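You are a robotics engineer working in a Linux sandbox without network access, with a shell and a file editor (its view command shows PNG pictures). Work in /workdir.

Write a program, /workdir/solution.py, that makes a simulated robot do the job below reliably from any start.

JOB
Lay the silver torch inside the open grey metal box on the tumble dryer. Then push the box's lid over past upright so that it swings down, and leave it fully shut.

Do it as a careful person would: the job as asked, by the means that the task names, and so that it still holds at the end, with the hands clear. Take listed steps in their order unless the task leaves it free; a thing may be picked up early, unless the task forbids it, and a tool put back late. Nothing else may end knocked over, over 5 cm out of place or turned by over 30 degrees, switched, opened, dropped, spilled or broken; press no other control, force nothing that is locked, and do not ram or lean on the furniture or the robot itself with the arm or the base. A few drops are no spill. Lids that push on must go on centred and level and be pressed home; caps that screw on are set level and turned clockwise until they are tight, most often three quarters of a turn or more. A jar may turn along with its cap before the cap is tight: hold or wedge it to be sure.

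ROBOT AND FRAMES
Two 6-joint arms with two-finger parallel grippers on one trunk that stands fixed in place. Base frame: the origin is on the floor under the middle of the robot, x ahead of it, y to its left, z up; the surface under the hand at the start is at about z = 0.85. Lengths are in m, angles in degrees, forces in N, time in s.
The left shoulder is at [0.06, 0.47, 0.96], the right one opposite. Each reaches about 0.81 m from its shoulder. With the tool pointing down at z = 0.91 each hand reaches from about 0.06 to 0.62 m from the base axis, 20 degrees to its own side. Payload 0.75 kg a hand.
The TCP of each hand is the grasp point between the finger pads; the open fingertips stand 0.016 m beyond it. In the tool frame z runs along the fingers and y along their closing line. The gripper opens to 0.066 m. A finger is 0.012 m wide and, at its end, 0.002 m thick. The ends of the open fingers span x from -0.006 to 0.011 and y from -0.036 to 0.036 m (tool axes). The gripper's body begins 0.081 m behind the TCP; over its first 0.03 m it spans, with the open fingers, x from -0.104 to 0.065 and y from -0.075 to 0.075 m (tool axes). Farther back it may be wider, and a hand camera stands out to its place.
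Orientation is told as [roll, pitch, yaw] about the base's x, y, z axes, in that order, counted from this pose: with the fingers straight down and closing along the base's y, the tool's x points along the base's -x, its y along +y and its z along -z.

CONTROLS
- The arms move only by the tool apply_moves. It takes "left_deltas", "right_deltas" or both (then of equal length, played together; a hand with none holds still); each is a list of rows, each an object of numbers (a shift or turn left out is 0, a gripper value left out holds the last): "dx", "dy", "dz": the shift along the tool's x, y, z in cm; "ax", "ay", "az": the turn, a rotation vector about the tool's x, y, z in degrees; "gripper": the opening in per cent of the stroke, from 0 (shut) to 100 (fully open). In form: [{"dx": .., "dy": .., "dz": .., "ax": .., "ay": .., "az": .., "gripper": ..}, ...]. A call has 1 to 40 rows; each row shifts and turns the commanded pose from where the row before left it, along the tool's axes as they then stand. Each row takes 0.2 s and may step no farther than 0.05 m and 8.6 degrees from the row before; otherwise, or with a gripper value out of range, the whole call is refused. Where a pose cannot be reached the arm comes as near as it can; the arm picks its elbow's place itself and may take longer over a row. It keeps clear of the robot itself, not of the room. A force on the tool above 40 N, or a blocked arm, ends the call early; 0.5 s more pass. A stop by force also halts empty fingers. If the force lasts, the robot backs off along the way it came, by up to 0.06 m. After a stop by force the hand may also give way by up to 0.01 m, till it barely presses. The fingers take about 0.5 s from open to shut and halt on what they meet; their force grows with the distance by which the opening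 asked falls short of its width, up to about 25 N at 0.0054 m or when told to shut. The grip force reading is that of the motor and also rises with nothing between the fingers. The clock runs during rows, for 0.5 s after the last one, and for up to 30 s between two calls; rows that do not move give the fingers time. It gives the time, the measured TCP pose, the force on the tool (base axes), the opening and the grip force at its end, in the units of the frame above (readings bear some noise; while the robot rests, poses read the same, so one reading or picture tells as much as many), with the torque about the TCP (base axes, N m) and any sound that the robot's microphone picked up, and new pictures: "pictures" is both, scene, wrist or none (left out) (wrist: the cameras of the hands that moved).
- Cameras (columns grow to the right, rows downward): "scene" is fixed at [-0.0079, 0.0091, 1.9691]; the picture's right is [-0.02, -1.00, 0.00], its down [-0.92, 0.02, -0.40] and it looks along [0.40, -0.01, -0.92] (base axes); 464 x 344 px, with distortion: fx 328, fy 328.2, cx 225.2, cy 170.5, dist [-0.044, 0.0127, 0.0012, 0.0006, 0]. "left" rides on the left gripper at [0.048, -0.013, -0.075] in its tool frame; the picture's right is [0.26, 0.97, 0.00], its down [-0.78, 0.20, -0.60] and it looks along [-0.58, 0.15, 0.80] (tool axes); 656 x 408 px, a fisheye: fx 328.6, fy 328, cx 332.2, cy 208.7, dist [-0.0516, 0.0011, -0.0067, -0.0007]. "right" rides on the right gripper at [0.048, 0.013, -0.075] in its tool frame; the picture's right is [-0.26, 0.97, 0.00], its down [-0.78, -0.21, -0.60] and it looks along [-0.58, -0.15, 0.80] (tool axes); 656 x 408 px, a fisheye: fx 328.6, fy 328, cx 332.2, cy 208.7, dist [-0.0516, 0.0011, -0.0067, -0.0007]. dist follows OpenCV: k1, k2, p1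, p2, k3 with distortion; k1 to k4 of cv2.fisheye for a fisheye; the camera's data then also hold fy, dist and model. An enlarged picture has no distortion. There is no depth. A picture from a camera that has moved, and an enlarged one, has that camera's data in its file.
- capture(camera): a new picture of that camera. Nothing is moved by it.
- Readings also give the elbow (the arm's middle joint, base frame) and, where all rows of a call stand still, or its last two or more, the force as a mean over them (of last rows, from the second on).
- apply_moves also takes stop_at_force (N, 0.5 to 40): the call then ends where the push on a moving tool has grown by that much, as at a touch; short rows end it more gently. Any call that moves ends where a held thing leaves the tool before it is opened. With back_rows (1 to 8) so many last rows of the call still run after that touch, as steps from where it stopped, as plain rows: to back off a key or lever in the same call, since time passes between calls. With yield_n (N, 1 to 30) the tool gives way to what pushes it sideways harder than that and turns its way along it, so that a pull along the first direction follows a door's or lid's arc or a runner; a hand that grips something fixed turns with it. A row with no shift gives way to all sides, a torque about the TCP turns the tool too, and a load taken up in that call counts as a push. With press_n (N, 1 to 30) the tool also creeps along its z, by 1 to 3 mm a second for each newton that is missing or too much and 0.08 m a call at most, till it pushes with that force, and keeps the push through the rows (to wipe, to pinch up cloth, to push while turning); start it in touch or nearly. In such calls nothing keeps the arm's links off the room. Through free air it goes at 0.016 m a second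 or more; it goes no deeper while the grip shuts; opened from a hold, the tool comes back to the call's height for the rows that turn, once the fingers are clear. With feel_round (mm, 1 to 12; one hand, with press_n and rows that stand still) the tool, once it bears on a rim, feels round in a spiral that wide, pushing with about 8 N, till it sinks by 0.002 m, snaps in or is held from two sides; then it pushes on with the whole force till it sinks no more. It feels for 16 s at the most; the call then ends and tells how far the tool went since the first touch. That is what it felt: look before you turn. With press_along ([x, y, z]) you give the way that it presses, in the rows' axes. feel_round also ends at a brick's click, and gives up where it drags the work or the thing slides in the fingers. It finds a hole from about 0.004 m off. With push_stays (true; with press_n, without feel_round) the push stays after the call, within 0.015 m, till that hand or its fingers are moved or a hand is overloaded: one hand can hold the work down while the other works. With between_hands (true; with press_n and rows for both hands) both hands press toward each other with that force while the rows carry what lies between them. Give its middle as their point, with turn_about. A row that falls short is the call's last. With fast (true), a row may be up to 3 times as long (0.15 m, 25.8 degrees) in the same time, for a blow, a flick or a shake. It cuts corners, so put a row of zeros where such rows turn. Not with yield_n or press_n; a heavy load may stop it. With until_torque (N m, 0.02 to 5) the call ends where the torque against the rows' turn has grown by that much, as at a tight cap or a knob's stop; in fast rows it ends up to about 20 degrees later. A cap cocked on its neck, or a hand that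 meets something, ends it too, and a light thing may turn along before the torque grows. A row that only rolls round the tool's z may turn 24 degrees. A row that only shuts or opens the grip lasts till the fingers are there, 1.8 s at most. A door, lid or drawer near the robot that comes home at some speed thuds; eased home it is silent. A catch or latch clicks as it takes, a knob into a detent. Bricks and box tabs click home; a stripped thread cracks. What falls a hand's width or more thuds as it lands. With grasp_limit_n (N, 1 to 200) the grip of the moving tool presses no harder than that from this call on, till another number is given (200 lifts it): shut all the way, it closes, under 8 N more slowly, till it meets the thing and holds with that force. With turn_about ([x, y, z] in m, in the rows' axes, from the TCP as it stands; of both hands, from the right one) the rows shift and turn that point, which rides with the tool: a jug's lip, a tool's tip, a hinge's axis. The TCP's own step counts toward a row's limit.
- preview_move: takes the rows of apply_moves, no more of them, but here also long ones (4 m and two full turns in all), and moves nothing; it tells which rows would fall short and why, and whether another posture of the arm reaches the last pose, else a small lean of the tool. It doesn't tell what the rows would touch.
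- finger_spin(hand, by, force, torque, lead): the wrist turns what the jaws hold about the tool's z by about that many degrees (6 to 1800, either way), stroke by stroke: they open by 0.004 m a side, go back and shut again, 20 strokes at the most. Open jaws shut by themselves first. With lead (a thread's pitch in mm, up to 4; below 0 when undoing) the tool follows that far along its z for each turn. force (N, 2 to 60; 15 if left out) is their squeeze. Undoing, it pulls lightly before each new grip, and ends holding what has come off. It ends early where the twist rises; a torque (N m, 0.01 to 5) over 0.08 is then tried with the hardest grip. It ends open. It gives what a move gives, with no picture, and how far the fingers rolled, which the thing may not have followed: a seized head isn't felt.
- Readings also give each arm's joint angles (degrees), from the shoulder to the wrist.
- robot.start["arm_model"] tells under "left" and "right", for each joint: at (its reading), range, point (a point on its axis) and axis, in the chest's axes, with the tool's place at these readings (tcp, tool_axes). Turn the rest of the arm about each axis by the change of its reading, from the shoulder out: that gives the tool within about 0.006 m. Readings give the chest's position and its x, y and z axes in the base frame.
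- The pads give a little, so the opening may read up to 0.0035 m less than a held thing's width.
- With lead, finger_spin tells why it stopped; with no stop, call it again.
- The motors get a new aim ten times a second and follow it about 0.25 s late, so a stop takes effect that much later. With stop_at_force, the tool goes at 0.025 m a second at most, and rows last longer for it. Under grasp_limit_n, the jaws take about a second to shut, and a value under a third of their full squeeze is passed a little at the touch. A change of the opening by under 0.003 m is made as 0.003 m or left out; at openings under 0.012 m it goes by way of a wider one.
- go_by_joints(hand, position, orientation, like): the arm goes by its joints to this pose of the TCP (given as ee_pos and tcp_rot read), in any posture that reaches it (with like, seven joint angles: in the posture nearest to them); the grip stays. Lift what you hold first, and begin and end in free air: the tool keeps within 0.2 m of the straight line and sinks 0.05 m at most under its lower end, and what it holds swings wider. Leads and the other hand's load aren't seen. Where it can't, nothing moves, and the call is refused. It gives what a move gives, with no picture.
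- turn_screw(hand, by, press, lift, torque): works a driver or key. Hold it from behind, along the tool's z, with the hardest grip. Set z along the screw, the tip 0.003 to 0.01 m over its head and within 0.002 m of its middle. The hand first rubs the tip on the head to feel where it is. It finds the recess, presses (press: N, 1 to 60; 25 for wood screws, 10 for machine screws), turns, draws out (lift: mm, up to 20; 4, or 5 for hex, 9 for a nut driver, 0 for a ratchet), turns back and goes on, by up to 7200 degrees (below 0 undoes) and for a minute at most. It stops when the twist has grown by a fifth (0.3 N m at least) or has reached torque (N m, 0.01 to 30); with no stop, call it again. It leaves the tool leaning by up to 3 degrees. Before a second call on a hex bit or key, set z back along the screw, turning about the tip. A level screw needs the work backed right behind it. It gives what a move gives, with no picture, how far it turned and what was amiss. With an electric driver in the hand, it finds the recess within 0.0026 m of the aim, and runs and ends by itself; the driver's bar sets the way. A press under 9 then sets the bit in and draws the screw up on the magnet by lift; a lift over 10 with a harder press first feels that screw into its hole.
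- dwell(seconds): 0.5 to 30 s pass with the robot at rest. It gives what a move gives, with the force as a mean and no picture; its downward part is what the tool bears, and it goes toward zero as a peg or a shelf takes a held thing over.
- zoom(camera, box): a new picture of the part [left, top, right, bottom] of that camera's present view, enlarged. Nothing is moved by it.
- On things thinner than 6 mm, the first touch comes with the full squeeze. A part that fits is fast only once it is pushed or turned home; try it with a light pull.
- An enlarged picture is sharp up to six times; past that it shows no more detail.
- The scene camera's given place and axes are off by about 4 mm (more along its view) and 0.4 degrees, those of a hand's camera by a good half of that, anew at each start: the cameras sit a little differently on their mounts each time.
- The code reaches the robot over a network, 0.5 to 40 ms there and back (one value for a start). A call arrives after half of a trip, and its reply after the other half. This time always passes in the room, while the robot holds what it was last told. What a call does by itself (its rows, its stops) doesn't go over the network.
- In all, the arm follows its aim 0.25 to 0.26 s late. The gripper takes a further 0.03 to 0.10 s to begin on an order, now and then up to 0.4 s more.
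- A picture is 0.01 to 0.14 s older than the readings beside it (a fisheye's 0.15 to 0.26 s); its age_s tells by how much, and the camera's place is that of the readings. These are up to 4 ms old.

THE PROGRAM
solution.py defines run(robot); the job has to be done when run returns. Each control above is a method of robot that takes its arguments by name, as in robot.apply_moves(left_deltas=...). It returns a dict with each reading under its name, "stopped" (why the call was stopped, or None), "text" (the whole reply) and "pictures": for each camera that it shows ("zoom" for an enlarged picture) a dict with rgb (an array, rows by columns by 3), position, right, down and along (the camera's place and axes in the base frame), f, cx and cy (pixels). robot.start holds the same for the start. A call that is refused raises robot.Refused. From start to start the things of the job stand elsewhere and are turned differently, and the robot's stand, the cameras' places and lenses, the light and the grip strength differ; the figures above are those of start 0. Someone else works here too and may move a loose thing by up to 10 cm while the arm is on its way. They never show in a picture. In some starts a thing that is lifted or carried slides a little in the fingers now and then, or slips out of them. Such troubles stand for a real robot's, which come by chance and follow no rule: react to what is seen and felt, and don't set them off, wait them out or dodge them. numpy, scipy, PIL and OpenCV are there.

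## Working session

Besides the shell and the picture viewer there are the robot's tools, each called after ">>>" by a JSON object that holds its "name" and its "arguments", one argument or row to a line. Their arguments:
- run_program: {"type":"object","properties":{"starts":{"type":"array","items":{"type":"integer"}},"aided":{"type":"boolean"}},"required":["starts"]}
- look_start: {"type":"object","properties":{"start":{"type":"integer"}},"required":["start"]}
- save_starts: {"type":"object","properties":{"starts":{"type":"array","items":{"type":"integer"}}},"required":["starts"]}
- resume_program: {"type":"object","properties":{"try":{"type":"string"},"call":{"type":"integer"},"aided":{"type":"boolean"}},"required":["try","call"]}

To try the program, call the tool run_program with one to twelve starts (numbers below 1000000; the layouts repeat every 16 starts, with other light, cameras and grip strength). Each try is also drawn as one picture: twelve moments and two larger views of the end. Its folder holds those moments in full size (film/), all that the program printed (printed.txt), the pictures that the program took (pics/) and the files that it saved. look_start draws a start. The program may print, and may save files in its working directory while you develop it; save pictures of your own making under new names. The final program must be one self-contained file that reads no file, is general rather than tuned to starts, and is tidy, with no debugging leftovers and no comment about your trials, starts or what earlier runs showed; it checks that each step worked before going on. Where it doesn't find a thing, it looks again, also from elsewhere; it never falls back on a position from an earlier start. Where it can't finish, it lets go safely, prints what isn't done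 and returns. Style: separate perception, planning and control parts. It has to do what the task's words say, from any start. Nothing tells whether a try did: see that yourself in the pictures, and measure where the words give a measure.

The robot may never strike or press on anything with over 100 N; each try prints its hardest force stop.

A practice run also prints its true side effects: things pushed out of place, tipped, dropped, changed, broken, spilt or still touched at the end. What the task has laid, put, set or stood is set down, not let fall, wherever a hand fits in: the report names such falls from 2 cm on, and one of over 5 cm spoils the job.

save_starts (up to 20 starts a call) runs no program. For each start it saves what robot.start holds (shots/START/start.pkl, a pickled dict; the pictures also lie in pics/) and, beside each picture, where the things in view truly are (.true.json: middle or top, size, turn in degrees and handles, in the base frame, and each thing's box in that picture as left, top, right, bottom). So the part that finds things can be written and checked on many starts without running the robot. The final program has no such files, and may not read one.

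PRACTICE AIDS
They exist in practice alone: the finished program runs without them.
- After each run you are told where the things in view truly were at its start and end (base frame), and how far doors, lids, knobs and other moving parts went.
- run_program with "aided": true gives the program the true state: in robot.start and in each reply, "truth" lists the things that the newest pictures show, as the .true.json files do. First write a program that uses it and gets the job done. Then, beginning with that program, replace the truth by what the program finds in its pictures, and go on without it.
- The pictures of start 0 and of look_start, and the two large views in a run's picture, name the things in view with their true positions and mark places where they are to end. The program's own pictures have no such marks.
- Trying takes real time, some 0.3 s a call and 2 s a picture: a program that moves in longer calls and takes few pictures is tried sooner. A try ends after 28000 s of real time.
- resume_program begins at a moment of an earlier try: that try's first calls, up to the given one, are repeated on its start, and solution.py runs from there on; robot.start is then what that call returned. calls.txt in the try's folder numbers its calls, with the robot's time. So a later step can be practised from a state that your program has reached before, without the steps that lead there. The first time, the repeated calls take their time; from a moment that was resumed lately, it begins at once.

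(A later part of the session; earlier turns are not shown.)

```bash
cd /workdir/dev; cat src/2b_find.py src/2c_cameras.py; cat devlog.py drophook.py dv.py
```

```text
def box_rater(lid_angle, parts=("body", "lid")):
    return lambda view, near, blur: view.matcher(
        box_outline(eye_in(near, view), lid_angle, parts), near, blur)


def patch(stations, offsets, z):
    return vec(np.reshape(stations, (-1, 1)), offsets, z).reshape(-1, 3)


def switch_contrast(view, torches):
    """How much darker the switch is than the metal before and behind it."""
    spots = [SWITCH + patch(shift + np.array([-0.005, 0, 0.005]), (-0.003, 0.003), 0)
             for shift in (0, -0.019, 0.019)]
    light = [view.edges.light[view.pixels(torches(spot))].mean(-1) for spot in spots]
    return np.clip(np.minimum(light[1], light[2]) - light[0], 0, 0.4)


def surface_likeness(plan, torches):
    """High for an evenly lit strip that is full of detail and has plain ground on one side."""
    stations = np.linspace(-0.078, 0.078, 27)
    radii = torch_radius(stations)[:, None]
    body = plan.pixels(torches(patch(stations, radii * (-0.6, -0.2, 0.2, 0.6), 0)))
    detail, light = plan.edges.detail[body], plan.edges.light[body]
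    thirds = detail.reshape(*detail.shape[:-1], 3, -1).mean(-1)
    uneven = np.abs(light - np.median(light, -1, keepdims=True)).mean(-1)
    beside = [plan.edges.detail[plan.pixels(torches(patch(stations, side * (radii + (0.01, 0.018, 0.026)), 0)))].mean(-1)
              for side in (-1, 1)]
    return 1.4 * thirds.min(-1) - np.minimum(*beside) - 2.2 * uneven


def groove_contrast(view, near, torches):
    """How much darker the three grooves round the head are than the metal between them."""
    eye = eye_in(near, view)
    facing = np.degrees(np.arctan2(-eye[1], eye[2]))
    arc = rot(0, facing + np.linspace(-60, 60, 13)) @ (TORCH_RADII[-1] * UP)
    stations = GROOVES[:, None, None] + np.array([[0], [-0.003], [0.003]])
    points = (vec(stations, 0, 0) + arc).reshape(-1, 3)
    light = view.edges.light[view.pixels(torches(points))]
    light = light.reshape(*light.shape[:-1], 3, 3, -1).mean(-1)
    return np.clip(light[..., 1:].min(-1) - light[..., 0], -0.1, 0.1).sum(-1)


def torch_rater(surface=0.0, grooves=0.0):
    """Rates by the edges, the switch if it shows, and with these weights by surface and grooves."""
    def rater(view, near, blur):
        eye = eye_in(near, view)
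        edges = view.matcher(torch_outline(eye), near, blur)
        return lambda torches: (edges(torches)
                                + (shows_switch(eye) and 0.75 * switch_contrast(view, torches))
                                + (surface and surface * surface_likeness(view, torches))
                                + (grooves and grooves * groove_contrast(view, near, torches)))
    return rater


def colourful(view):
    light = np.log(cv2.GaussianBlur(view.rgb.astype(np.float32), (0, 0), 1.0) + 10)
    tint = light - light.mean(-1, keepdims=True)
    return np.ptp(tint - np.median(tint[view.usable], 0), axis=-1) > 0.55


def dark_spots(plan, grid, count):
    """Places that may be the switch: small, dark and with lighter grey all round."""
    light = plan.edges.light
    reach = round(0.015 / norm(grid[0, 0] - grid[0, 1]))
    around = []
    for angle in np.radians(np.arange(0, 360, 30)):
        ray = np.zeros((2 * reach + 1,) * 2, np.uint8)
        end = reach + np.round(reach * np.array([np.cos(angle), np.sin(angle)])).astype(int)
        around.append(cv2.dilate(light, cv2.line(ray, (reach, reach), tuple(end), 1)))
    depth = cv2.GaussianBlur(np.sort(around, 0)[:4].mean(0) - light, (0, 0), 2.0)
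    depth *= plan.usable & (cv2.blur(colourful(plan).astype(np.float32), (reach, reach)) < 0.3)
    return [grid[at] for at in peaks(depth, grid, 0.015, count)]


def peaks(values, grid, apart, count):
    values = values.copy()
    for _ in range(count):
        at = np.unravel_index(values.argmax(), values.shape)
        yield at
        values[norm(grid - grid[at]) < apart] = -np.inf


def guesses_by_switch(view, centre, half):
    """x, y and heading of what looks like a torch with its switch up, best first."""
    level = TOP_Z + TORCH_AXIS_HEIGHT + SWITCH[2]
    plan, grid = view.from_above((*centre[:2], level), half, 0.0015)
    if not plan.usable.any():
        return []

    def place(_, rows):
        return lying_torch(*rows.T).rolled(USUAL_ROLL)

    headings, found = np.arange(-180, 180, 4.0), []
    for spot in dark_spots(plan, grid, 12):
        middles = spot - rot(2, headings) @ rot(0, USUAL_ROLL) @ SWITCH
        rows = np.column_stack([middles[:, :2], headings])
        torches = place(plan, rows)
        best = (surface_likeness(plan, torches) + switch_contrast(plan, torches)).argmax()
        for start in rows[[best, best - len(rows) // 2]]:
            found.append(fit([plan], torch_rater(surface=1), place, start, (0.002, 0.002, 4), (1.5,)))
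    return [row for row, _ in sorted(found, key=lambda result: -result[1])]


def guesses_by_grooves(view, centre, half, count):
    """x, y and heading of torches whose head would explain three fine dark lines, best first."""
    level = TOP_Z + TORCH_AXIS_HEIGHT + TORCH_RADII[-1] + 0.003
    plan, grid = view.from_above((*centre[:2], level), half, 0.001)
    rows, columns = np.indices(plan.usable.shape, np.float32)

    def at(image, direction, offsets):
        return [cv2.remap(image, columns - float(offset * direction[1]), rows - float(offset * direction[0]),
                          cv2.INTER_LINEAR) for offset in offsets]

    headings, depths = np.arange(0, 180, 7.5), []
    for along, across, _ in np.swapaxes(rot(2, headings), -1, -2):
        band = np.mean(at(plan.edges.light, across, range(-8, 9, 2)), 0)
        valley = np.min(at(band, along, (-3, 3)), 0) - band
        depths.append(np.min(at(valley, along, (-6.25, 0, 6.25)), 0) * plan.usable)
    depths = np.array([cv2.GaussianBlur(np.clip(depth, 0, 0.06), (0, 0), 5) for depth in depths])
    return [np.array([*(grid[peak] - GROOVES[1] * rot(2, heading)[:, 0])[:2], heading])
            for peak in peaks(depths.max(0), grid, 0.04, count)
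            for heading in headings[depths[:, peak[0], peak[1]].argmax()] - np.array([0, 180])]


def fit_torch(view, row, box):
    """The torch near x, y and heading `row` in a close-up: its match, and its rolled frame."""
    def refine(torch, roll, spread, blurs):
        row = placing(torch)
        head = lying_torch(*row) @ Frame(vec(GROOVES[1], 0, 0), np.eye(3))
        lift = head.inverse() @ resting_torch(*row, box)

        def place(_, rows):
            x, y, turn, more_roll = rows.T
            return (head @ Frame(vec(x, y, 0), rot(2, turn)) @ lift).rolled(roll + more_roll)

        change, match = fit([view], torch_rater(0.5, 1), place, np.zeros(4), spread, blurs, 0.002)
        return match, place(view, change)

    _, torch = refine(lying_torch(*row), 180, (0.003, 0.005, 6, 0.1), (2.5, 1.5))
    rolls = np.arange(-100, 100, 2)
    contrast = switch_contrast(view, resting_torch(*placing(torch), box).rolled(rolls))
    roll = rolls[contrast > 0.9 * contrast.max()].mean() if contrast.max() > 0.15 else 180
    return refine(torch, roll, (0.002, 0.003, 2, 10), (1.5,))


def fit_box(view, row):
    row, match = fit([view], box_rater(LID_OPEN), lambda _, rows: standing_box(*rows.T),
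                     row, (0.01, 0.01, 2), (2.0, 1.2))
    return match, row


def find_clutter(view, centre, half):
    """Upright cylinders (x, y, radius, height) that cover the coloured things in an area."""
    cell = 0.003
    plan, grid = view.from_above((*centre[:2], TOP_Z + CLUTTER_HEIGHTS[1]), half, cell)
    lit = plan.rgb.max(-1) > 0.45 * np.percentile(plan.rgb.max(-1), 75)
    blobs = binary_fill_holes(colourful(plan) & plan.usable).astype(np.uint8)
    eye, found = view.camera.origin, []
    for _ in range(60):
        inward = cv2.distanceTransform(blobs, cv2.DIST_L2, 5) * cell
        at = np.unravel_index(inward.argmax(), inward.shape)
        if inward[at] < 0.004:
            break
        disc = norm(grid - grid[at]) < 1.1 * inward[at] + 0.006
        blobs[disc] = 0
        if lit[disc].mean() > 0.5:
            height = CLUTTER_HEIGHTS[int(inward[at] > 0.035)]
            place = eye + (grid[at] - eye) * (eye[2] - TOP_Z - height) / (eye[2] - grid[at][2])
            found.append((*place[:2], inward[at], height))
    return found


def changed_places(before, after, centre, half):
    """Up to three places where two pictures from one camera differ, the plainest first."""
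    (old, grid), (new, _) = (view.from_above(centre, half, 0.004) for view in (before, after))
    change = new.edges.light - old.edges.light
    change = np.clip(np.abs(change - np.median(change)) - 0.03, 0, 0.15) * new.usable
    change = cv2.GaussianBlur(change.astype(np.float32), (0, 0), 8)
    return [grid[at] for at in peaks(change, grid, 0.1, 3) if change[at] > 0.008]


WORK_CENTRE = np.array([0.52, 0.12, TOP_Z])
WORK_HALF = np.array([0.32, 0.48])
BOX_MATCH = 0.22            # least matches that count as having found a thing
TORCH_MATCH = 0.6
SURE_TORCH_MATCH = 0.9
HAND_BOX_MATCH = 0.28
HAND_TORCH_MATCH = 0.28
OPEN_LID_MATCH = 0.28
BIAS_SPREAD = (0.008, 0.008, 0.008, 3, 3, 3)


def box_middle(row):
    return standing_box(*row)(np.array([[0, -0.04, 0.06]]))[0]


def same_place(box, other):
    corners = vec(*np.array([BOX_HALF, -BOX_HALF]).T, 0)
    return norm(box(corners) - other(corners)).max() < 0.009


def bias_by_box(views, box):
    """The bias with which a hand's views show the box where it is; None if they do not."""
    row, match = fit(views, box_rater(LID_OPEN), lambda view, rows: apparent(box, view, bias_of(rows)),
                     np.zeros(6), BIAS_SPREAD, (14, 7, 3.5, 2), prior=0.003)
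    note("bias", match, row * (1000, 1000, 1000, 1, 1, 1))
    return bias_of(row) if match > HAND_BOX_MATCH else None


def fit_torch_by_hand(views, place, start, spread):
    """The parameters with which `place` puts the torch into a hand's views, or None."""
    blurs = (16, 8, 4, 2.5)
    fits = [fit(views, torch_rater(grooves=0.5), place, start, spread, blurs[first:], prior=0.003)
            for first in range(3)]
    row, match = max(fits, key=lambda result: result[1])
    switch_in_sight = all(shows_switch(eye_in(place(view, row), view), 45) for view in views)
    note("by hand", len(row), match, switch_in_sight, row * ([1000] * 3 + [1] * (len(row) - 3)))
    return row if match > HAND_TORCH_MATCH + 0.28 * switch_in_sight else None


def bias_by_torch(views, torch, shift):
    """The bias, close to `shift`, with which a hand's views show the torch where it is."""
    row = fit_torch_by_hand(
        views, lambda view, rows: apparent(torch.rolled(rows[..., 6]), view, bias_of(rows)),
        (*shift, 0, 0, 0, 0), (*BIAS_SPREAD, 10))
    return None if row is None else bias_of(row)


def grip_in_view(view, grip):
    """The held torch in the tool frame, corrected by the hand's camera where that can tell."""
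    eye = eye_in(view.tool @ grip, view)
    looks_into_head = norm(eye[1:]) - SWITCH[2] < 0.25 * (eye[0] - SWITCH[0])
    row = None if looks_into_head else fit_torch_by_hand(
        [view], lambda _, rows: view.tool @ grip @ bias_of(rows),
        np.zeros(6), (0.012, 0.002, 0.005, 12, 7, 2))
    return grip if row is None else grip @ bias_of(row)


class Cameras:
    """Takes pictures and finds things in them; each find is checked in a close-up."""

    def __init__(self, robot):
        self.robot = robot
        self.first_scene = View(robot.start["pictures"]["scene"], "scene")

    def scene(self):
        return View(self.robot.capture(camera="scene")["pictures"]["scene"], "scene")

    def close_up(self, view, centre, radius):
        whole = view.whole
        reach = radius * whole.camera.axes[:, :2] @ (4 / 3, 1)
        size = np.array(whole.usable.shape[::-1])
        low = np.clip(whole.project(centre - reach), 0, size - 24)
        high = np.clip(whole.project(centre + reach), low + 24, size)
        reply = self.robot.zoom(camera=whole.name, box=[int(value) for value in (*low, *high)])
        return View(reply["pictures"]["zoom"], whole.name, whole)

    def find_box(self, view, seen_before=None):
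        """The open box, or None."""
        guesses = sweep(view, lambda eye: box_outline(eye, LID_OPEN), standing_box,
                        WORK_CENTRE + BOX_HEIGHT * UP, WORK_HALF, 0.005, 4)
        guesses += [placing(seen_before)] if seen_before else []
        _, row = max((fit_box(view, guess) for guess in guesses), key=lambda result: result[0])
        match, row = fit_box(self.close_up(view, box_middle(row), 0.19), row)
        box = standing_box(*row)
        note("box", match, row)
        confirmed = seen_before and same_place(box, seen_before)
        return box if match > (0.75 if confirmed else 1) * BOX_MATCH else None

    def likely_places(self, view):
        """Where the torch may be: where the scene has changed, or something looks like it."""
        if view.name == "scene":
            yield from changed_places(self.first_scene, view, WORK_CENTRE + TORCH_AXIS_HEIGHT * UP, WORK_HALF)
        for row in guesses_by_switch(view, WORK_CENTRE, WORK_HALF)[:5]:
            yield lying_torch(*row).origin
        if view is not view.whole or view.name != "scene":
            for row in guesses_by_grooves(view, WORK_CENTRE, WORK_HALF, 2):
                yield lying_torch(*row).origin

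    def torch_near(self, view, place, box):
        """The match and frame of what looks most like the torch in a close-up of this place."""
        near, half = self.close_up(view, place, 0.125), (0.15, 0.15)
        guesses = guesses_by_grooves(near, place, half, 2) + guesses_by_switch(near, place, half)[:3]
        match, torch = max((fit_torch(near, row, box) for row in guesses), key=lambda result: result[0])
        note("torch", match, placing(torch), torch.roll, torch.origin[2], 'at', place)
        return match, torch

    def find_torch(self, view, box):
        """The torch, or None. Places are tried until one leaves no doubt."""
        best_match, best, tried = TORCH_MATCH, None, []
        for place in self.likely_places(view):
            while all(norm(place - other) > 0.05 for other in tried):
                tried.append(place)
                match, torch = self.torch_near(view, place, box)
                if match > best_match:
                    best_match, best, place = match, torch, torch.origin
            if best_match > SURE_TORCH_MATCH:
                break
        return best

    def lid_is_open(self, box):
        view = self.close_up(self.scene(), box_middle(placing(box)), 0.19)
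        _, match = fit([view], box_rater(LID_OPEN, ("lid",)), lambda _, rows: standing_box(*rows.T),
                       placing(box), (0.004, 0.004, 0.5), (1.5,))
        note("open lid", match)
        return match > OPEN_LID_MATCH



import pickle as _pk
_state = {}
def _fmt(a):
    if isinstance(a, float): return '%.3g' % a
    if isinstance(a, np.ndarray): return '[' + ' '.join('%.3f' % x if abs(x) < 1 and np.abs(a[:2]).max() < 1 else '%.1f' % x for x in a) + ']'
    return str(a)
def note(*a):
    s = _state['spy']; print('%3d' % (len(s.log) - 1), *map(_fmt, a))
class _Spy:
    def __init__(s, r):
        s._r = r; s.start = r.start; s.Refused = r.Refused; s.log = [('start', {}, r.start, {})]; s.notes = {}; s.seen = {}
        s.watch(r.start)
    def watch(s, rep):
        for x in rep.get('truth', []):
            key = x.get('centre') or x.get('top')
            if (x['name'] == 'torch' or x['name'] == 'cash box' and 'top' in x) and key:
                now = np.array([*key, x.get('yaw', 0), x.get('tilt', 0)], float)
                old = s.seen.get(x['name'])
                if old is None or np.abs((now - old) * (1000, 1000, 1000, 1, 1)).max() > 2:
                    print('      TRUE', len(s.log) - 1, x['name'], now.tolist()); s.seen[x['name']] = now
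    def __getattr__(s, n):
        f = getattr(s._r, n)
        def g(**k):
            import sys
            fr = sys._getframe(1); chain = []
            while fr and len(chain) < 5: chain.append(fr.f_code.co_name); fr = fr.f_back
            rep = f(**k); s.log.append((n, k, rep, {'tag': '<'.join(chain)}))
            extra = [l for l in rep['text'].split('\n') if not l.startswith(('stops so far', 'stopped in', 'time', 'left_', 'right_', 'chest', 'right joints', 'left joints'))]
            if n == 'apply_moves' and (extra or rep['stopped']): print('   !', len(s.log) - 1, rep.get('time'), rep['stopped'], extra, chain[1:])
            s.watch(rep)
            return rep
        return g
_run = run
_print = print
_out = open("out.txt", "w")
def print(*a): _print(*a, file=_out, flush=True)
def run(robot):
    spy = _state['spy'] = _Spy(robot)
    try: _run(spy)
    finally: _pk.dump(spy.log, open('log.pkl', 'wb'))

_play = Arm.play
_drop = {}
def _dropping_play(self, rows, **options):
    if 'rng' not in _drop:
        _drop['rng'] = np.random.default_rng(int(self.robot.start['pictures']['scene']['rgb'].astype(int).sum()))
        _drop['left'] = 1
    if self.holding and _drop['left'] and len(rows) > 10:
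        _drop['left'] -= 1
        k = int(_drop['rng'].integers(1, min(len(rows), 40) - 3))
        note('FORCED DROP at row', k, 'of', len(rows))
        rows = rows[:k] + [dict(rows[k], gripper=70)] + rows[k + 1:k + 4] + [{'gripper': 0}]
    return _play(self, rows, **options)
Arm.play = _dropping_play
from common import *
from show import load,pics
import time,glob
for f in sorted(glob.glob('/workdir/dev/src/[123]*.py')): exec(open(f).read())
def note(*a): pass
def tool_of(rep,side):
    r,p,y=rep[side+'_tcp_rot']; return Frame(np.array(rep[side+'_ee_pos']),rot(2,y)@rot(1,p)@rot(0,r)@TOOL_DOWN)
def views(run):
    last=None; T={}
    for i,(n,k,rep,notes) in enumerate(load(run)):
        if 'left_ee_pos' in rep: last=rep
        for x in rep.get('truth',[]):
            if x['name']=='torch': T['torch']=lying_torch(*x['centre'][:2],x['yaw'],ground=x['centre'][2]-0.022); T['tt']=x
            if x['name']=='cash box' and 'top' in x: T['box']=standing_box(*x['top'][:2],x['yaw']-180)
            if x['name']=='cash box lid': T['lid']=x['now']
        for c,q in rep.get('pictures',{}).items():
            if n=='start' and c!='scene': continue
            v=HandView(q,tool_of(last,c),last[c+'_grip_width']) if c in('left','right') else View(q)
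            v.rep=last
            yield notes.get('tag',n),v,dict(T)
def paint(v,items,txt=''):
    im=v.rgb.copy(); im[~v.usable]=im[~v.usable]//2+np.array([0,0,60],np.uint8)
    for pts,col in items:
        for u in v.project(pts): cv2.circle(im,(int(round(u[0])),int(round(u[1]))),1,col,-1)
    cv2.putText(im,txt,(5,15),0,0.55,(255,255,0),2); return im
def out(ims,n,s=1): save('/tmp/a.png',cv2.resize(grid(ims,n),None,fx=s,fy=s,interpolation=cv2.INTER_AREA))
def shot(i):
    T=truth(i); return View(start(i)['pictures']['scene']),dict(box=standing_box(*T['cash box']['top'][:2],T['cash box']['yaw']-180),torch=lying_torch(*T['torch']['centre'][:2],T['torch']['yaw']),all=T)
SHOTS=list(range(16))+list(range(100,140))
R5=[f'005_start{s}' for s in (16,18,20,22,25,29,30,31)]
def err(r,f): return '(%d,%d,%d)'%(*(1000*(r[:2]-f.origin[:2])),wrap(r[2]-f.heading))
def middle(v,z=0.87):
    p=v.picture; h,w=v.rgb.shape[:2]; d=v.camera.axes@np.array([(w/2-p['cx'])/p['f'],(h/2-p['cy'])/p['f'],1])
    return v.camera.origin+d*(z-v.camera.origin[2])/d[2]
```

```bash
cd /workdir/dev; cat src/3_planning.py src/4_arm.py
```

```text
# ======================================================================================
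# Planning: where the hands go
# ======================================================================================

SHOULDER = {"left": np.array([0.06, 0.47, 0.96]), "right": np.array([0.06, -0.47, 0.96])}
UPPER_ARM, FOREARM, HAND_LENGTH = 0.306, 0.300, 0.200
REACH = 0.585           # shoulder to wrist, with the elbow still a little bent
WRIST_BEND = (22.0, 120.0)
WRIST_ROLL = 150.0
AMPLE = 0.025           # clearance beyond this earns nothing
GRIP_RISE = 0.005       # the TCP's height over the torch's axis
GRIP_LIMITS = ((-0.035, -25, -20), (0.0, 48, 20))
PICK_WIDTH = 0.058
RELEASE_WIDTH = 0.046


@dataclass(frozen=True)
class Scene:
    box: Frame
    torch: Frame
    clutter: list
    lid: float = LID_OPEN


def hand_outline(width):
    """Points on the hand's outside in the tool frame: (fingers, body, hand camera)."""
    fingers = [(x, side * (width / 2 + 0.002 + 0.028 * f), 0.016 - 0.071 * f)
               for side in (-1, 1) for f in np.linspace(0, 1, 6)
               for x in (-0.006 - 0.021 * f, 0.011 + 0.019 * f)]
    rail = [(x, y, -0.076) for x in (-0.022, 0.022) for y in np.linspace(-0.075, 0.075, 9)]
    housing = [(x, y, z) for x, z in ((-0.1, -0.097), (-0.112, -0.12), (-0.065, -0.11))
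               for y in (-0.022, 0.022)]
    wrist = [(x, y, z) for x in (-0.035, 0.035) for y in (-0.035, 0.035) for z in (-0.14, -0.2)]
    camera = [(x, y, z) for x, z in ((0.052, -0.074), (0.066, -0.085), (0.042, -0.08))
              for y in (-0.023, 0.0, 0.023)]
    return np.array(fingers), np.array(rail + housing + wrist), np.array(camera)


def wrist_offset(side, tool):
    return tool.origin - HAND_LENGTH * tool.axes[..., 2] - SHOULDER[side]


def strain(side, tool):
    """0 for a pose that the arm takes with ease, else how far it is off, roughly in metres."""
    wrist = wrist_offset(side, tool)
    span = norm(wrist)
    out, elbow_axis = unit(wrist), unit(np.cross(UP, wrist))
    cosine = (span ** 2 + FOREARM ** 2 - UPPER_ARM ** 2) / (2 * span * FOREARM)
    droop = np.arccos(np.clip(cosine, -1, 1))[..., None]
    forearm = out * np.cos(droop) + np.cross(elbow_axis, out) * np.sin(droop)
    pointing = tool.axes[..., 2]
    bend_axis = unit(np.cross(forearm, pointing))
    bend = np.degrees(np.arccos(np.clip((forearm * pointing).sum(-1), -1, 1)))
    roll = np.degrees(np.arccos(np.clip((bend_axis * tool.axes[..., 1]).sum(-1), -1, 1)))
    twist = np.degrees(np.arccos(np.clip((bend_axis * elbow_axis).sum(-1), -1, 1)))
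    excess = (np.maximum(WRIST_BEND[0] - bend, 0) + np.maximum(bend - WRIST_BEND[1], 0)
              + np.maximum(roll - WRIST_ROLL, 0) + np.maximum(twist - 90, 0))
    return np.maximum(span - REACH, 0) + 0.001 * excess


def leaned_into_reach(side, tool):
    """The same TCP, with the wrist leaned towards the shoulder as far as reach demands."""
    for _ in range(60):
        wrist = wrist_offset(side, tool)
        if norm(wrist) <= REACH:
            break
        lean = unit(np.cross(tool.axes[:, 2], wrist)) * np.radians(0.5)
        tool = Frame(tool.origin, cv2.Rodrigues(lean)[0] @ tool.axes)
    return tool


def block_distance(points, centre, half):
    beyond = np.abs(points - centre) - half
    return norm(np.maximum(beyond, 0)) + np.minimum(beyond.max(-1), 0)


def clearance(points, scene):
    """The least distance from the points to the box's walls, its lid and the clutter."""
    local = scene.box.inverse()(points)
    aside = np.abs(block_distance(local[..., :2], 0, BOX_HALF - BOX_WALL / 2)) - BOX_WALL / 2
    least = np.hypot(aside, np.maximum(local[..., 2] - BOX_HEIGHT, 0))
    in_lid = lid_frame(scene.lid).inverse()(local)
    lid = block_distance(in_lid, UP * (HINGE[2] + LID_DEPTH / 2), (*BOX_HALF, LID_DEPTH / 2))
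    least = np.minimum(least, lid)
    for x, y, radius, height in scene.clutter:
        beyond = vec(norm(points[..., :2] - (x, y)) - radius, points[..., 2] - TOP_Z - height)
        least = np.minimum(least, norm(np.maximum(beyond, 0)) + np.minimum(beyond.max(-1), 0))
    return least.min(-1)


def torch_clearance(points, torch):
    local = torch.inverse()(points)
    radial = norm(local[..., 1:]) - torch_radius(local[..., 0])
    axial = np.maximum(np.abs(local[..., 0]) - TORCH_STATIONS[-1], 0)
    return np.where(axial > 0, np.hypot(np.maximum(radial, 0), axial), radial).min(-1)


def room_in_box(torch, box):
    """How far the torch's sides are inside the box's walls; below 0 where they are not."""
    ends = (box.inverse() @ torch)(vec(TORCH_STATIONS[[0, -1]], 0, 0))
    along = unit(ends[..., 1, :2] - ends[..., 0, :2])[..., None, ::-1]
    extent = np.abs(ends[..., :2]) + np.abs(along) * TORCH_RADII[[0, -1], None]
    return (BOX_HALF - BOX_WALL - extent).min((-1, -2))


def lowest_point(torch):
    centres = torch(vec(TORCH_STATIONS, 0, 0))[..., 2]
    level = norm(torch.axes[..., :2, 0])[..., None]
    return (centres - TORCH_RADII * level).min(-1)


def grip_on(torch, facing, rows):
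    """The torch in the tool frame, for fingers that point to the head (facing 0) or to the tail
    (facing 180). Rows: their station, their pitch, and their lean round the torch."""
    station, pitch, lean = np.clip(rows, *GRIP_LIMITS).T
    rise = GRIP_RISE + 0.0003 * np.abs(lean)
    tool = Frame(vec(station, 0, rise), tool_axes(facing, pitch, 0))
    return tool.inverse().rolled(torch.roll - lean)


def laying_pose(grip, box, x, y, yaw, roll, tip):
    """The tool pose that rests the held torch on the box's floor at x, y of the box frame.
    `tip` is how far the torch then is from its natural slope."""
    axis = TOOL_DOWN @ grip.axes[..., :, 0:1]
    forward = np.sign(axis[..., 0, 0])
    rise = np.degrees(np.arcsin(axis[..., 2, 0])) * forward
    axes = tool_axes(yaw, forward * TORCH_SLOPE - rise + tip, roll)
    torch = Frame(box(vec(x, y, 0)[..., None, :])[..., 0, :], axes @ grip.axes)
    torch = torch.shifted(vec(0, 0, box.origin[2] + BOX_FLOOR - lowest_point(torch)))
    return torch @ grip.inverse()


def rate_laying(side, grip, scene, rows):
    x, y, yaw, roll, tip = rows.T
    tool = laying_pose(grip, scene.box, x, y, yaw, roll, tip)
    outline = tool(np.vstack(hand_outline(RELEASE_WIDTH)))
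    hand = clearance(outline, scene)
    room = room_in_box(tool @ grip, scene.box)
    scrape = np.maximum(scene.box.origin[2] + BOX_FLOOR - outline[..., 2].min(-1), 0)
    margin = np.minimum(np.minimum(hand, room), AMPLE) + 0.05 * (hand + room)
    return margin - 5 * strain(side, tool) - 2 * scrape - 2e-5 * roll ** 2 - 4e-4 * tip ** 2


def rate_grasp(side, grip, scene):
    tool = scene.torch @ grip.inverse()
    fingers, body, camera = (tool(part) for part in hand_outline(PICK_WIDTH))
    around = clearance(np.concatenate([fingers, body, camera], -2), scene)
    over_torch = torch_clearance(camera, scene.torch) + 0.008
    margin = np.minimum(np.minimum(around, over_torch), AMPLE)
    above = tool.shifted(0.06 * UP - 0.04 * tool.axes[..., 2])
    return margin - 5 * strain(side, tool) - strain(side, above)


def outward_heading(side, point):
    away = point - SHOULDER[side]
    return np.degrees(np.arctan2(away[1], away[0]))


def laying_guess(side, box):
    """Start and spread of the search for x, y, yaw, roll and tip."""
    outward = outward_heading(side, box.origin)
    lengthwise = outward + wrap(2 * (box.heading - outward)) / 2
    return [0, 0, (lengthwise + outward) / 2, 0, 0], [0.015, 0.015, 20, 4, 1]


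def plan_grasp(side, scene):
    """The grip that leaves the most room both at the pick and in the box, and its rating."""
    mean, spread = laying_guess(side, scene.box)
    options = []
    for facing in (0, 180):
        def rate(rows):
            grip = grip_on(scene.torch, facing, rows[:, :3])
            pick, lay = rate_grasp(side, grip, scene), rate_laying(side, grip, scene, rows[:, 3:])
            awkward = (rows[:, :3] - (-0.012, 15, 0)) ** 2 @ (12, 4e-6, 4e-5)
            return np.minimum(pick, lay) + 0.2 * (pick + lay) - awkward

        row, rating = maximise(rate, [-0.012, 20, 0] + mean, [0.008, 15, 6] + spread, 30, 300)
        options.append((rating, grip_on(scene.torch, facing, row[:3])))
    rating, grip = max(options, key=lambda option: option[0])
    return grip, rating


def plan_laying(side, grip, scene):
    """The tool pose that lays the held torch in the box, and its rating."""
    row, rating = maximise(lambda rows: rate_laying(side, grip, scene, rows),
                           *laying_guess(side, scene.box), 30, 300)
    return laying_pose(grip, scene.box, *row), rating


def plan_opening(scene, grasp):
    """The opening for the pick: narrower where a finger comes close to something."""
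    spare = clearance(grasp(hand_outline(PICK_WIDTH)[0]), scene)
    return float(np.clip(PICK_WIDTH + 2 * (spare - 0.008), 0.048, PICK_WIDTH))


def way_out(scene):
    """The level shift that draws the torch from under the rim of something taller."""
    stations = np.linspace(*TORCH_STATIONS[[0, -1]], 12)
    points, shift = scene.torch(vec(stations, 0, 0)), np.zeros(3)
    for x, y, radius, height in scene.clutter:
        away = (points - (x, y, 0)) * (1, 1, 0)
        overlap = radius + torch_radius(stations) + 0.005 - norm(away)
        if height > 2 * TORCH_AXIS_HEIGHT:
            shift += np.clip(overlap.max(), 0, 0.035) * unit(away[overlap.argmax()])
    return shift


def standoff(tool, distance):
    """A pose on the way to `tool`: above it, and back along the fingers."""
    return tool.shifted(distance * (0.6 * UP - 0.45 * tool.axes[:, 2]))


def beside_box(box, place, axes):
    return Frame(box(np.array([place]))[0], axes)


def box_viewpoints(box, laying):
    """Poses, turned as for laying the torch, from which the hand's camera sees into the box."""
    yaw, pitch, _ = tool_angles(laying.axes)
    return [beside_box(box, place, tool_axes(yaw, pitch, 0))
            for place in ((-0.13, 0.06, 0.16), (-0.08, 0.02, 0.11))]


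def lid_stroke(box, height):
    """Poses of the right hand: waiting, behind the open lid, and with it well past upright."""
    axes = tool_axes(box.heading + 65, 45, 0)
    return (beside_box(box, (-0.2, -0.3, 0.25), tool_axes(box.heading + 45, 15, 0)),
            beside_box(box, (-0.06, -0.21, height), axes), beside_box(box, (-0.06, -0.03, height), axes))


def lid_pressing_pose(box):
    """The left hand with its fingertips on the shut lid, near the lock."""
    place = (-0.02, 0.06, HINGE[2] + LID_DEPTH + 0.016)
    return beside_box(box, place, tool_axes(outward_heading("left", box.origin), 15, 0))


# ======================================================================================
# Control: moving the arms and doing the job step by step
# ======================================================================================

CARRY_HEIGHT = 0.11
HELD_WIDTH = (0.022, 0.046)
HELD_FORCE = 8.0
BORNE_LAG = 0.012       # a hand this far above its aim rests on something
GENTLE_FALL = 0.03
ATTEMPTS = 6
HOPELESS = -0.06        # a plan rated below this is not tried


class Setback(Exception):
    """A step did not work, but may after a fresh look."""


class Failure(Exception):
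    """The job cannot be finished."""


class Arm:
    """Turns poses into rows of apply_moves and keeps track of the arm's aim."""

    def __init__(self, robot, side):
        self.robot, self.side = robot, side
        self.reply = robot.start
        self.aim = self.home = self.pose
        self.holding = False
        self.fall = 0.0     # how far the torch has fallen from this hand since it was last gripped
        self.clicks = 0

    @property
    def pose(self):
        roll, pitch, yaw = self.reply[f"{self.side}_tcp_rot"]
        axes = rot(2, yaw) @ rot(1, pitch) @ rot(0, roll) @ TOOL_DOWN
        return Frame(np.array(self.reply[f"{self.side}_ee_pos"]), axes)

    @property
    def width(self):
        return self.reply[f"{self.side}_grip_width"]

    @property
    def grips_torch(self):
        squeezing = self.reply[f"{self.side}_finger_force"] > HELD_FORCE
        return squeezing and HELD_WIDTH[0] < self.width < HELD_WIDTH[1]

    @property
    def lag(self):
        """How far the hand is above its aim."""
        return self.pose.origin[2] - self.aim.origin[2]

    def path(self, start, goal, step):
        """Poses from start to goal; the yaw goes the way that the wrist's roll allows."""
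        ends = []
        for tool in (start, goal):
            angles, outward = tool_angles(tool.axes), outward_heading(self.side, tool.origin)
            angles[0] = outward + wrap(angles[0] - outward)
            ends.append(angles)
        count = int(np.ceil(max(norm(goal.origin - start.origin) / step,
                                np.abs(ends[1] - ends[0]).sum() / 6, 1)))
        poses = [Frame(start.origin + f * (goal.origin - start.origin),
                       tool_axes(*(ends[0] + f * (ends[1] - ends[0]))))
                 for f in np.arange(1, count + 1) / count]
        return [leaned_into_reach(self.side, pose) for pose in poses]

    def move(self, *goals, step=0.025, **options):
        """Go through the goals. False if the robot stopped or fell short on the way."""
        rows = []
        for goal in goals:
            for pose in self.path(self.aim, goal, step):
                rows += rows_between(self.aim, pose, elbow_rows(self.side, self.aim, pose))
                self.aim = pose
        return self.play(rows + [{"dx": 0.0}], **options)

    def travel(self, *goals, step=0.025):
        """Move through free air. The joints' friction can read as a push there: go on slower."""
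        for goal in goals:
            if not any(self.move(goal, step=step / slower) for slower in (1, 2, 3, 4, 4)):
                raise Setback(f"the {self.side} arm was held up")

    def play(self, rows, **options):
        for first in range(0, len(rows), 40):
            before = self.pose
            self.reply = self.robot.apply_moves(
                **{f"{self.side}_deltas": rows[first:first + 40]}, **options)
            lines = self.reply["text"].splitlines()
            self.clicks += any(line.startswith("heard") and "click" in line for line in lines)
            halted = bool(self.reply["stopped"]) or "out of reach" in self.reply["text"]
            if halted:
                self.aim = self.pose
            if self.holding and not self.grips_torch:
                self.holding = False
                height = max(before.origin[2], self.pose.origin[2]) - TOP_Z - TORCH_AXIS_HEIGHT
                self.fall = max(self.fall, height)
                raise Setback("the torch is not between the fingers")
            if halted:
                return False
        return True

    def press_down(self, force):
        """Push straight down with this force, and come back up."""
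        above = self.aim
        along = (-UP @ self.aim.axes).tolist()
        self.play([{"dx": 0.0}] * 15, press_n=force, press_along=along)
        note("pressed", self.pose.origin - above.origin, np.array(self.reply[f"{self.side}_force"]), self.reply["text"])
        self.aim = self.pose
        self.travel(above, step=0.01)

    def set_opening(self, width):
        """A stop halts the fingers, so the order is given again after one."""
        self.holding = False
        for _ in range(3):
            if self.play([{"gripper": 100 * width / STROKE}, {"dx": 0.0}, {"dx": 0.0}]):
                return
            self.travel(self.aim.shifted(0.002 * UP))

    def grip(self):
        self.set_opening(0)
        self.holding = True
        self.play([{"dx": 0.0}])
        self.fall = 0.0

    def view(self):
        picture = self.robot.capture(camera=self.side)["pictures"][self.side]
        return HandView(picture, self.pose, self.width, self.side)

    def rise(self):
        """Straight up, until the hand and what it holds pass over everything but the lid."""
        gap = TOP_Z + TORCH_AXIS_HEIGHT + CARRY_HEIGHT - self.aim.origin[2]
        if gap > 0.005:
            self.travel(self.aim.shifted(gap * UP), step=0.015)

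    def park(self):
        if norm(self.aim.origin - self.home.origin) > 0.01:
            self.rise()
            self.travel(self.home)


def elbow_rows(side, start, goal):
    """Rows needed to turn a nearly straight elbow slowly, as its friction reads as force."""
    spans = np.array([norm(wrist_offset(side, tool)) for tool in (start, goal)])
    bends = 2 * np.degrees(np.arccos(np.minimum(spans / (UPPER_ARM + FOREARM), 1)))
    return abs(bends[1] - bends[0]) / np.interp(bends.min(), (25, 40, 60), (1, 2.5, 10))


def rows_between(start, goal, at_least):
    """Rows of apply_moves, each short enough, that lead from one pose to another."""
    change = start.inverse() @ goal
    turn = rotation_vector(change.axes)
    count = int(np.ceil(max(norm(change.origin) / 0.045, norm(turn) / 8, at_least, 1)))
    back = cv2.Rodrigues(np.radians(-turn / count))[0]
    shift, rows = 100 * change.origin / count, []
    for _ in range(count):
        values = map(float, [*shift, *turn / count])
        rows.append(dict(zip(("dx", "dy", "dz", "ax", "ay", "az"), values)))
        shift = back @ shift
    return rows
```

```bash
cd /workdir/dev; cat src/5_job.py
```

```text
class Job:
    def __init__(self, robot):
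        self.cameras = Cameras(robot)
        self.left, self.right = Arm(robot, "left"), Arm(robot, "right")
        self.pick_pose = None
        self.undone = ["the torch is not laid in the box", "the lid is not shut"]

    def do(self):
        box = self.put_torch_in_box()
        self.undone.pop(0)
        self.left.park()
        self.shut_lid(box)
        self.undone.pop(0)

    # Looking

    def outlooks(self):
        """The scene picture, then enlarged parts of it, then views from the left hand."""
        whole = self.cameras.scene()
        yield whole
        for corner in ((-1, 1), (-1, -1), (1, 1), (1, -1)):
            yield self.cameras.close_up(whole, WORK_CENTRE + vec(*(WORK_HALF * corner / 2.5), 0), 0.24)
        self.left.rise()
        for place, yaw in (((0.3, 0.33), -10), ((0.3, 0.12), -30), ((0.42, 0.3), -70)):
            self.left.travel(Frame(vec(*place, TOP_Z + 0.26), tool_axes(yaw, 0, 0)))
            yield self.cameras.scene()
            yield self.left.view()

    def search(self, name, find, *known):
        for view in self.outlooks():
            found = find(view, *known)
            if found:
                return found
        raise Failure(f"no {name} is to be seen")

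    def find_box(self, seen_before=None):
        return self.search("open box", self.cameras.find_box, seen_before)

    def survey(self):
        box = self.find_box()
        torch = self.search("torch", self.cameras.find_torch, box)
        clutter = [thing for thing in find_clutter(self.cameras.scene(), WORK_CENTRE, WORK_HALF)
                   if norm(thing[:2] - torch.origin[:2]) < thing[2] + (0.2 if thing[3] > 0.05 else 0.08)]
        return Scene(box, torch, clutter)

    # The torch

    def put_torch_in_box(self):
        """Returns the box once the torch is seen in it. One that fell in is laid afresh."""
        for attempts_left in range(ATTEMPTS, -1, -1):
            scene = self.survey()
            inside = room_in_box(scene.torch, scene.box) > -0.006
            if inside and self.left.fall < GENTLE_FALL:
                return scene.box
            grip, rating = plan_grasp("left", scene)
            note("plan", rating, tool_angles((scene.torch @ grip.inverse()).axes), len(scene.clutter))
            if not attempts_left or rating < HOPELESS:
                break
            try:
                self.move_torch(scene, grip)
            except Setback as setback:
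                print(f"Looking again, as {setback}.")
            self.free_left_hand()
        if not inside:
            raise Failure("the hand could not get the torch into the box")
        self.undone.append("the torch fell into the box and could not be laid afresh")
        return scene.box

    def move_torch(self, scene, grip):
        bias = self.measure_bias(scene.box, plan_laying("left", grip, scene)[0])
        self.pick(scene, scene.torch @ grip.inverse(), bias)
        grip = grip_in_view(self.left.view(), grip)
        self.left.travel(self.left.aim.shifted(way_out(scene) + 0.015 * UP), step=0.01)
        self.left.rise()
        self.lay(scene, grip, bias)

    def measure_bias(self, box, laying):
        """Compare the box in the hand's camera with the box in the scene camera."""
        views = []
        for pose in box_viewpoints(box, laying):
            self.left.travel(pose)
            views.append(self.left.view())
        self.left.travel(self.left.aim.shifted(0.06 * UP))
        bias = bias_by_box(views, box)
        if not bias:
            raise Setback("the hand's camera does not show the box where it was")
        return bias

    def approach(self, scene, grasp, box_bias):
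        """Close in on the torch by the hand's camera. Returns the grasp as the arm reads it."""
        arm, views = self.left, []
        bias = Frame(box_bias.origin, np.eye(3))
        arm.travel(standoff(as_read(grasp, bias), 0.17))
        if not same_place(self.find_box(scene.box), scene.box):
            raise Setback("the box has been moved")
        for distance in (0.09, 0.045):
            arm.travel(standoff(as_read(grasp, bias), distance))
            views.append(arm.view())
            bias = bias_by_torch(views, scene.torch, box_bias.origin)
            if not bias:
                raise Setback("the hand's camera does not show the torch where it was")
        return as_read(grasp, bias)

    def pick(self, scene, grasp, box_bias):
        arm = self.left
        self.pick_pose = goal = self.approach(scene, grasp, box_bias)
        arm.set_opening(plan_opening(scene, grasp))
        arm.travel(goal.shifted(max(-arm.lag, 0) * UP), step=0.012)
        for _ in range(2):
            too_high = arm.pose.origin[2] - goal.origin[2]
            if too_high > 0.003:
                arm.travel(arm.aim.shifted(-min(too_high, 0.008) * UP))
        note("grasp", 1000 * (arm.pose.origin - goal.origin), 1000 * arm.lag, arm.width)
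        if arm.pose.origin[2] - goal.origin[2] > 0.008:
            raise Setback("the fingers did not get down beside the torch")
        if arm.lag > 0.003:
            arm.travel(arm.aim.shifted(arm.lag * UP))
        arm.grip()
        note("gripped", 1000 * (arm.pose.origin - goal.origin), arm.width, arm.reply["left_finger_force"])

    def lay(self, scene, grip, bias):
        arm = self.left
        for _ in range(4):
            laying, rating = plan_laying("left", grip, scene)
            if rating < -0.03:
                break
            arm.travel(as_read(laying, bias).shifted(CARRY_HEIGHT * UP))
            box = self.find_box(scene.box)
            if not same_place(box, scene.box):
                scene = replace(scene, box=box)
                continue
            grip = grip_in_view(arm.view(), grip)
            laying, rating = plan_laying("left", grip, scene)
            note("lay", rating, tool_angles(laying.axes))
            if rating >= -0.03 and self.lower(as_read(laying, bias)):
                arm.set_opening(RELEASE_WIDTH)
                return
            arm.rise()
        raise Setback("the torch could not be lowered into the box")

    def lower(self, goal):
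        """Lower the torch until something bears it. False if that is too high above the goal."""
        arm = self.left
        for height in (CARRY_HEIGHT, 0.06, 0.04, *np.arange(0.024, -0.04, -0.007)):
            arm.travel(goal.shifted(height * UP), step=0.025 if height == CARRY_HEIGHT else 0.01)
            if arm.lag > BORNE_LAG:
                break
        note("down", 1000 * height, 1000 * arm.lag, arm.width)
        return arm.pose.origin[2] - goal.origin[2] < 0.02

    def free_left_hand(self):
        """Put back what the hand still holds, and take the hand out of the way."""
        arm = self.left
        if arm.holding:
            with suppress(Setback):
                arm.rise()
                self.lower(self.pick_pose)
        if arm.width < RELEASE_WIDTH - 0.003:
            arm.set_opening(RELEASE_WIDTH)
        arm.park()
        arm.set_opening(STROKE)

    # The lid

    def shut_lid(self, box):
        for height in (0.195, 0.18, 0.165):
            try:
                box = self.push_lid(box, height)
            except Setback as setback:
                print(f"Looking again, as {setback}.")
            self.right.park()
            if self.cameras.lid_is_open(box):
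                continue
            if self.right.clicks and not FORCE_PRESS:
                return
            if self.cameras.torch_near(self.cameras.scene(), box.origin, box)[0] < SURE_TORCH_MATCH:
                self.press_lid(box)
                return
        raise Failure("the lid did not swing down")

    def push_lid(self, box, height):
        """Tip the lid over from behind with shut fingers. Returns the box as last seen."""
        arm = self.right
        arm.set_opening(0)
        arm.travel(lid_stroke(box, height)[0])
        if self.cameras.lid_is_open(box):
            box = self.find_box(box)
        waiting, behind, over = lid_stroke(box, height)
        arm.clicks = 0
        arm.travel(waiting, behind)
        arm.travel(over, step=0.012)
        arm.travel(over.shifted(0.05 * UP), waiting.shifted(0.02 * UP))
        return box

    def press_lid(self, box):
        """Press a lid that came down without a click onto its catch."""
        arm, touch = self.left, lid_pressing_pose(box)
        arm.set_opening(0)
        arm.travel(touch.shifted(0.08 * UP), touch.shifted(0.02 * UP))
        for force in (15, 30):
            arm.clicks = 0
            arm.press_down(force)
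            if arm.clicks:
                break
        arm.park()

    def withdraw(self):
        self.free_left_hand()
        self.right.park()


def run(robot):
    job = Job(robot)
    try:
        job.do()
    except (Setback, Failure, robot.Refused) as problem:
        print(f"Stopped, as {problem}.")
        with suppress(Setback, robot.Refused):
            job.withdraw()
    print("Not done: " + "; ".join(job.undone) if job.undone else "The torch is in the box and the lid is shut.")
FORCE_PRESS = False
```

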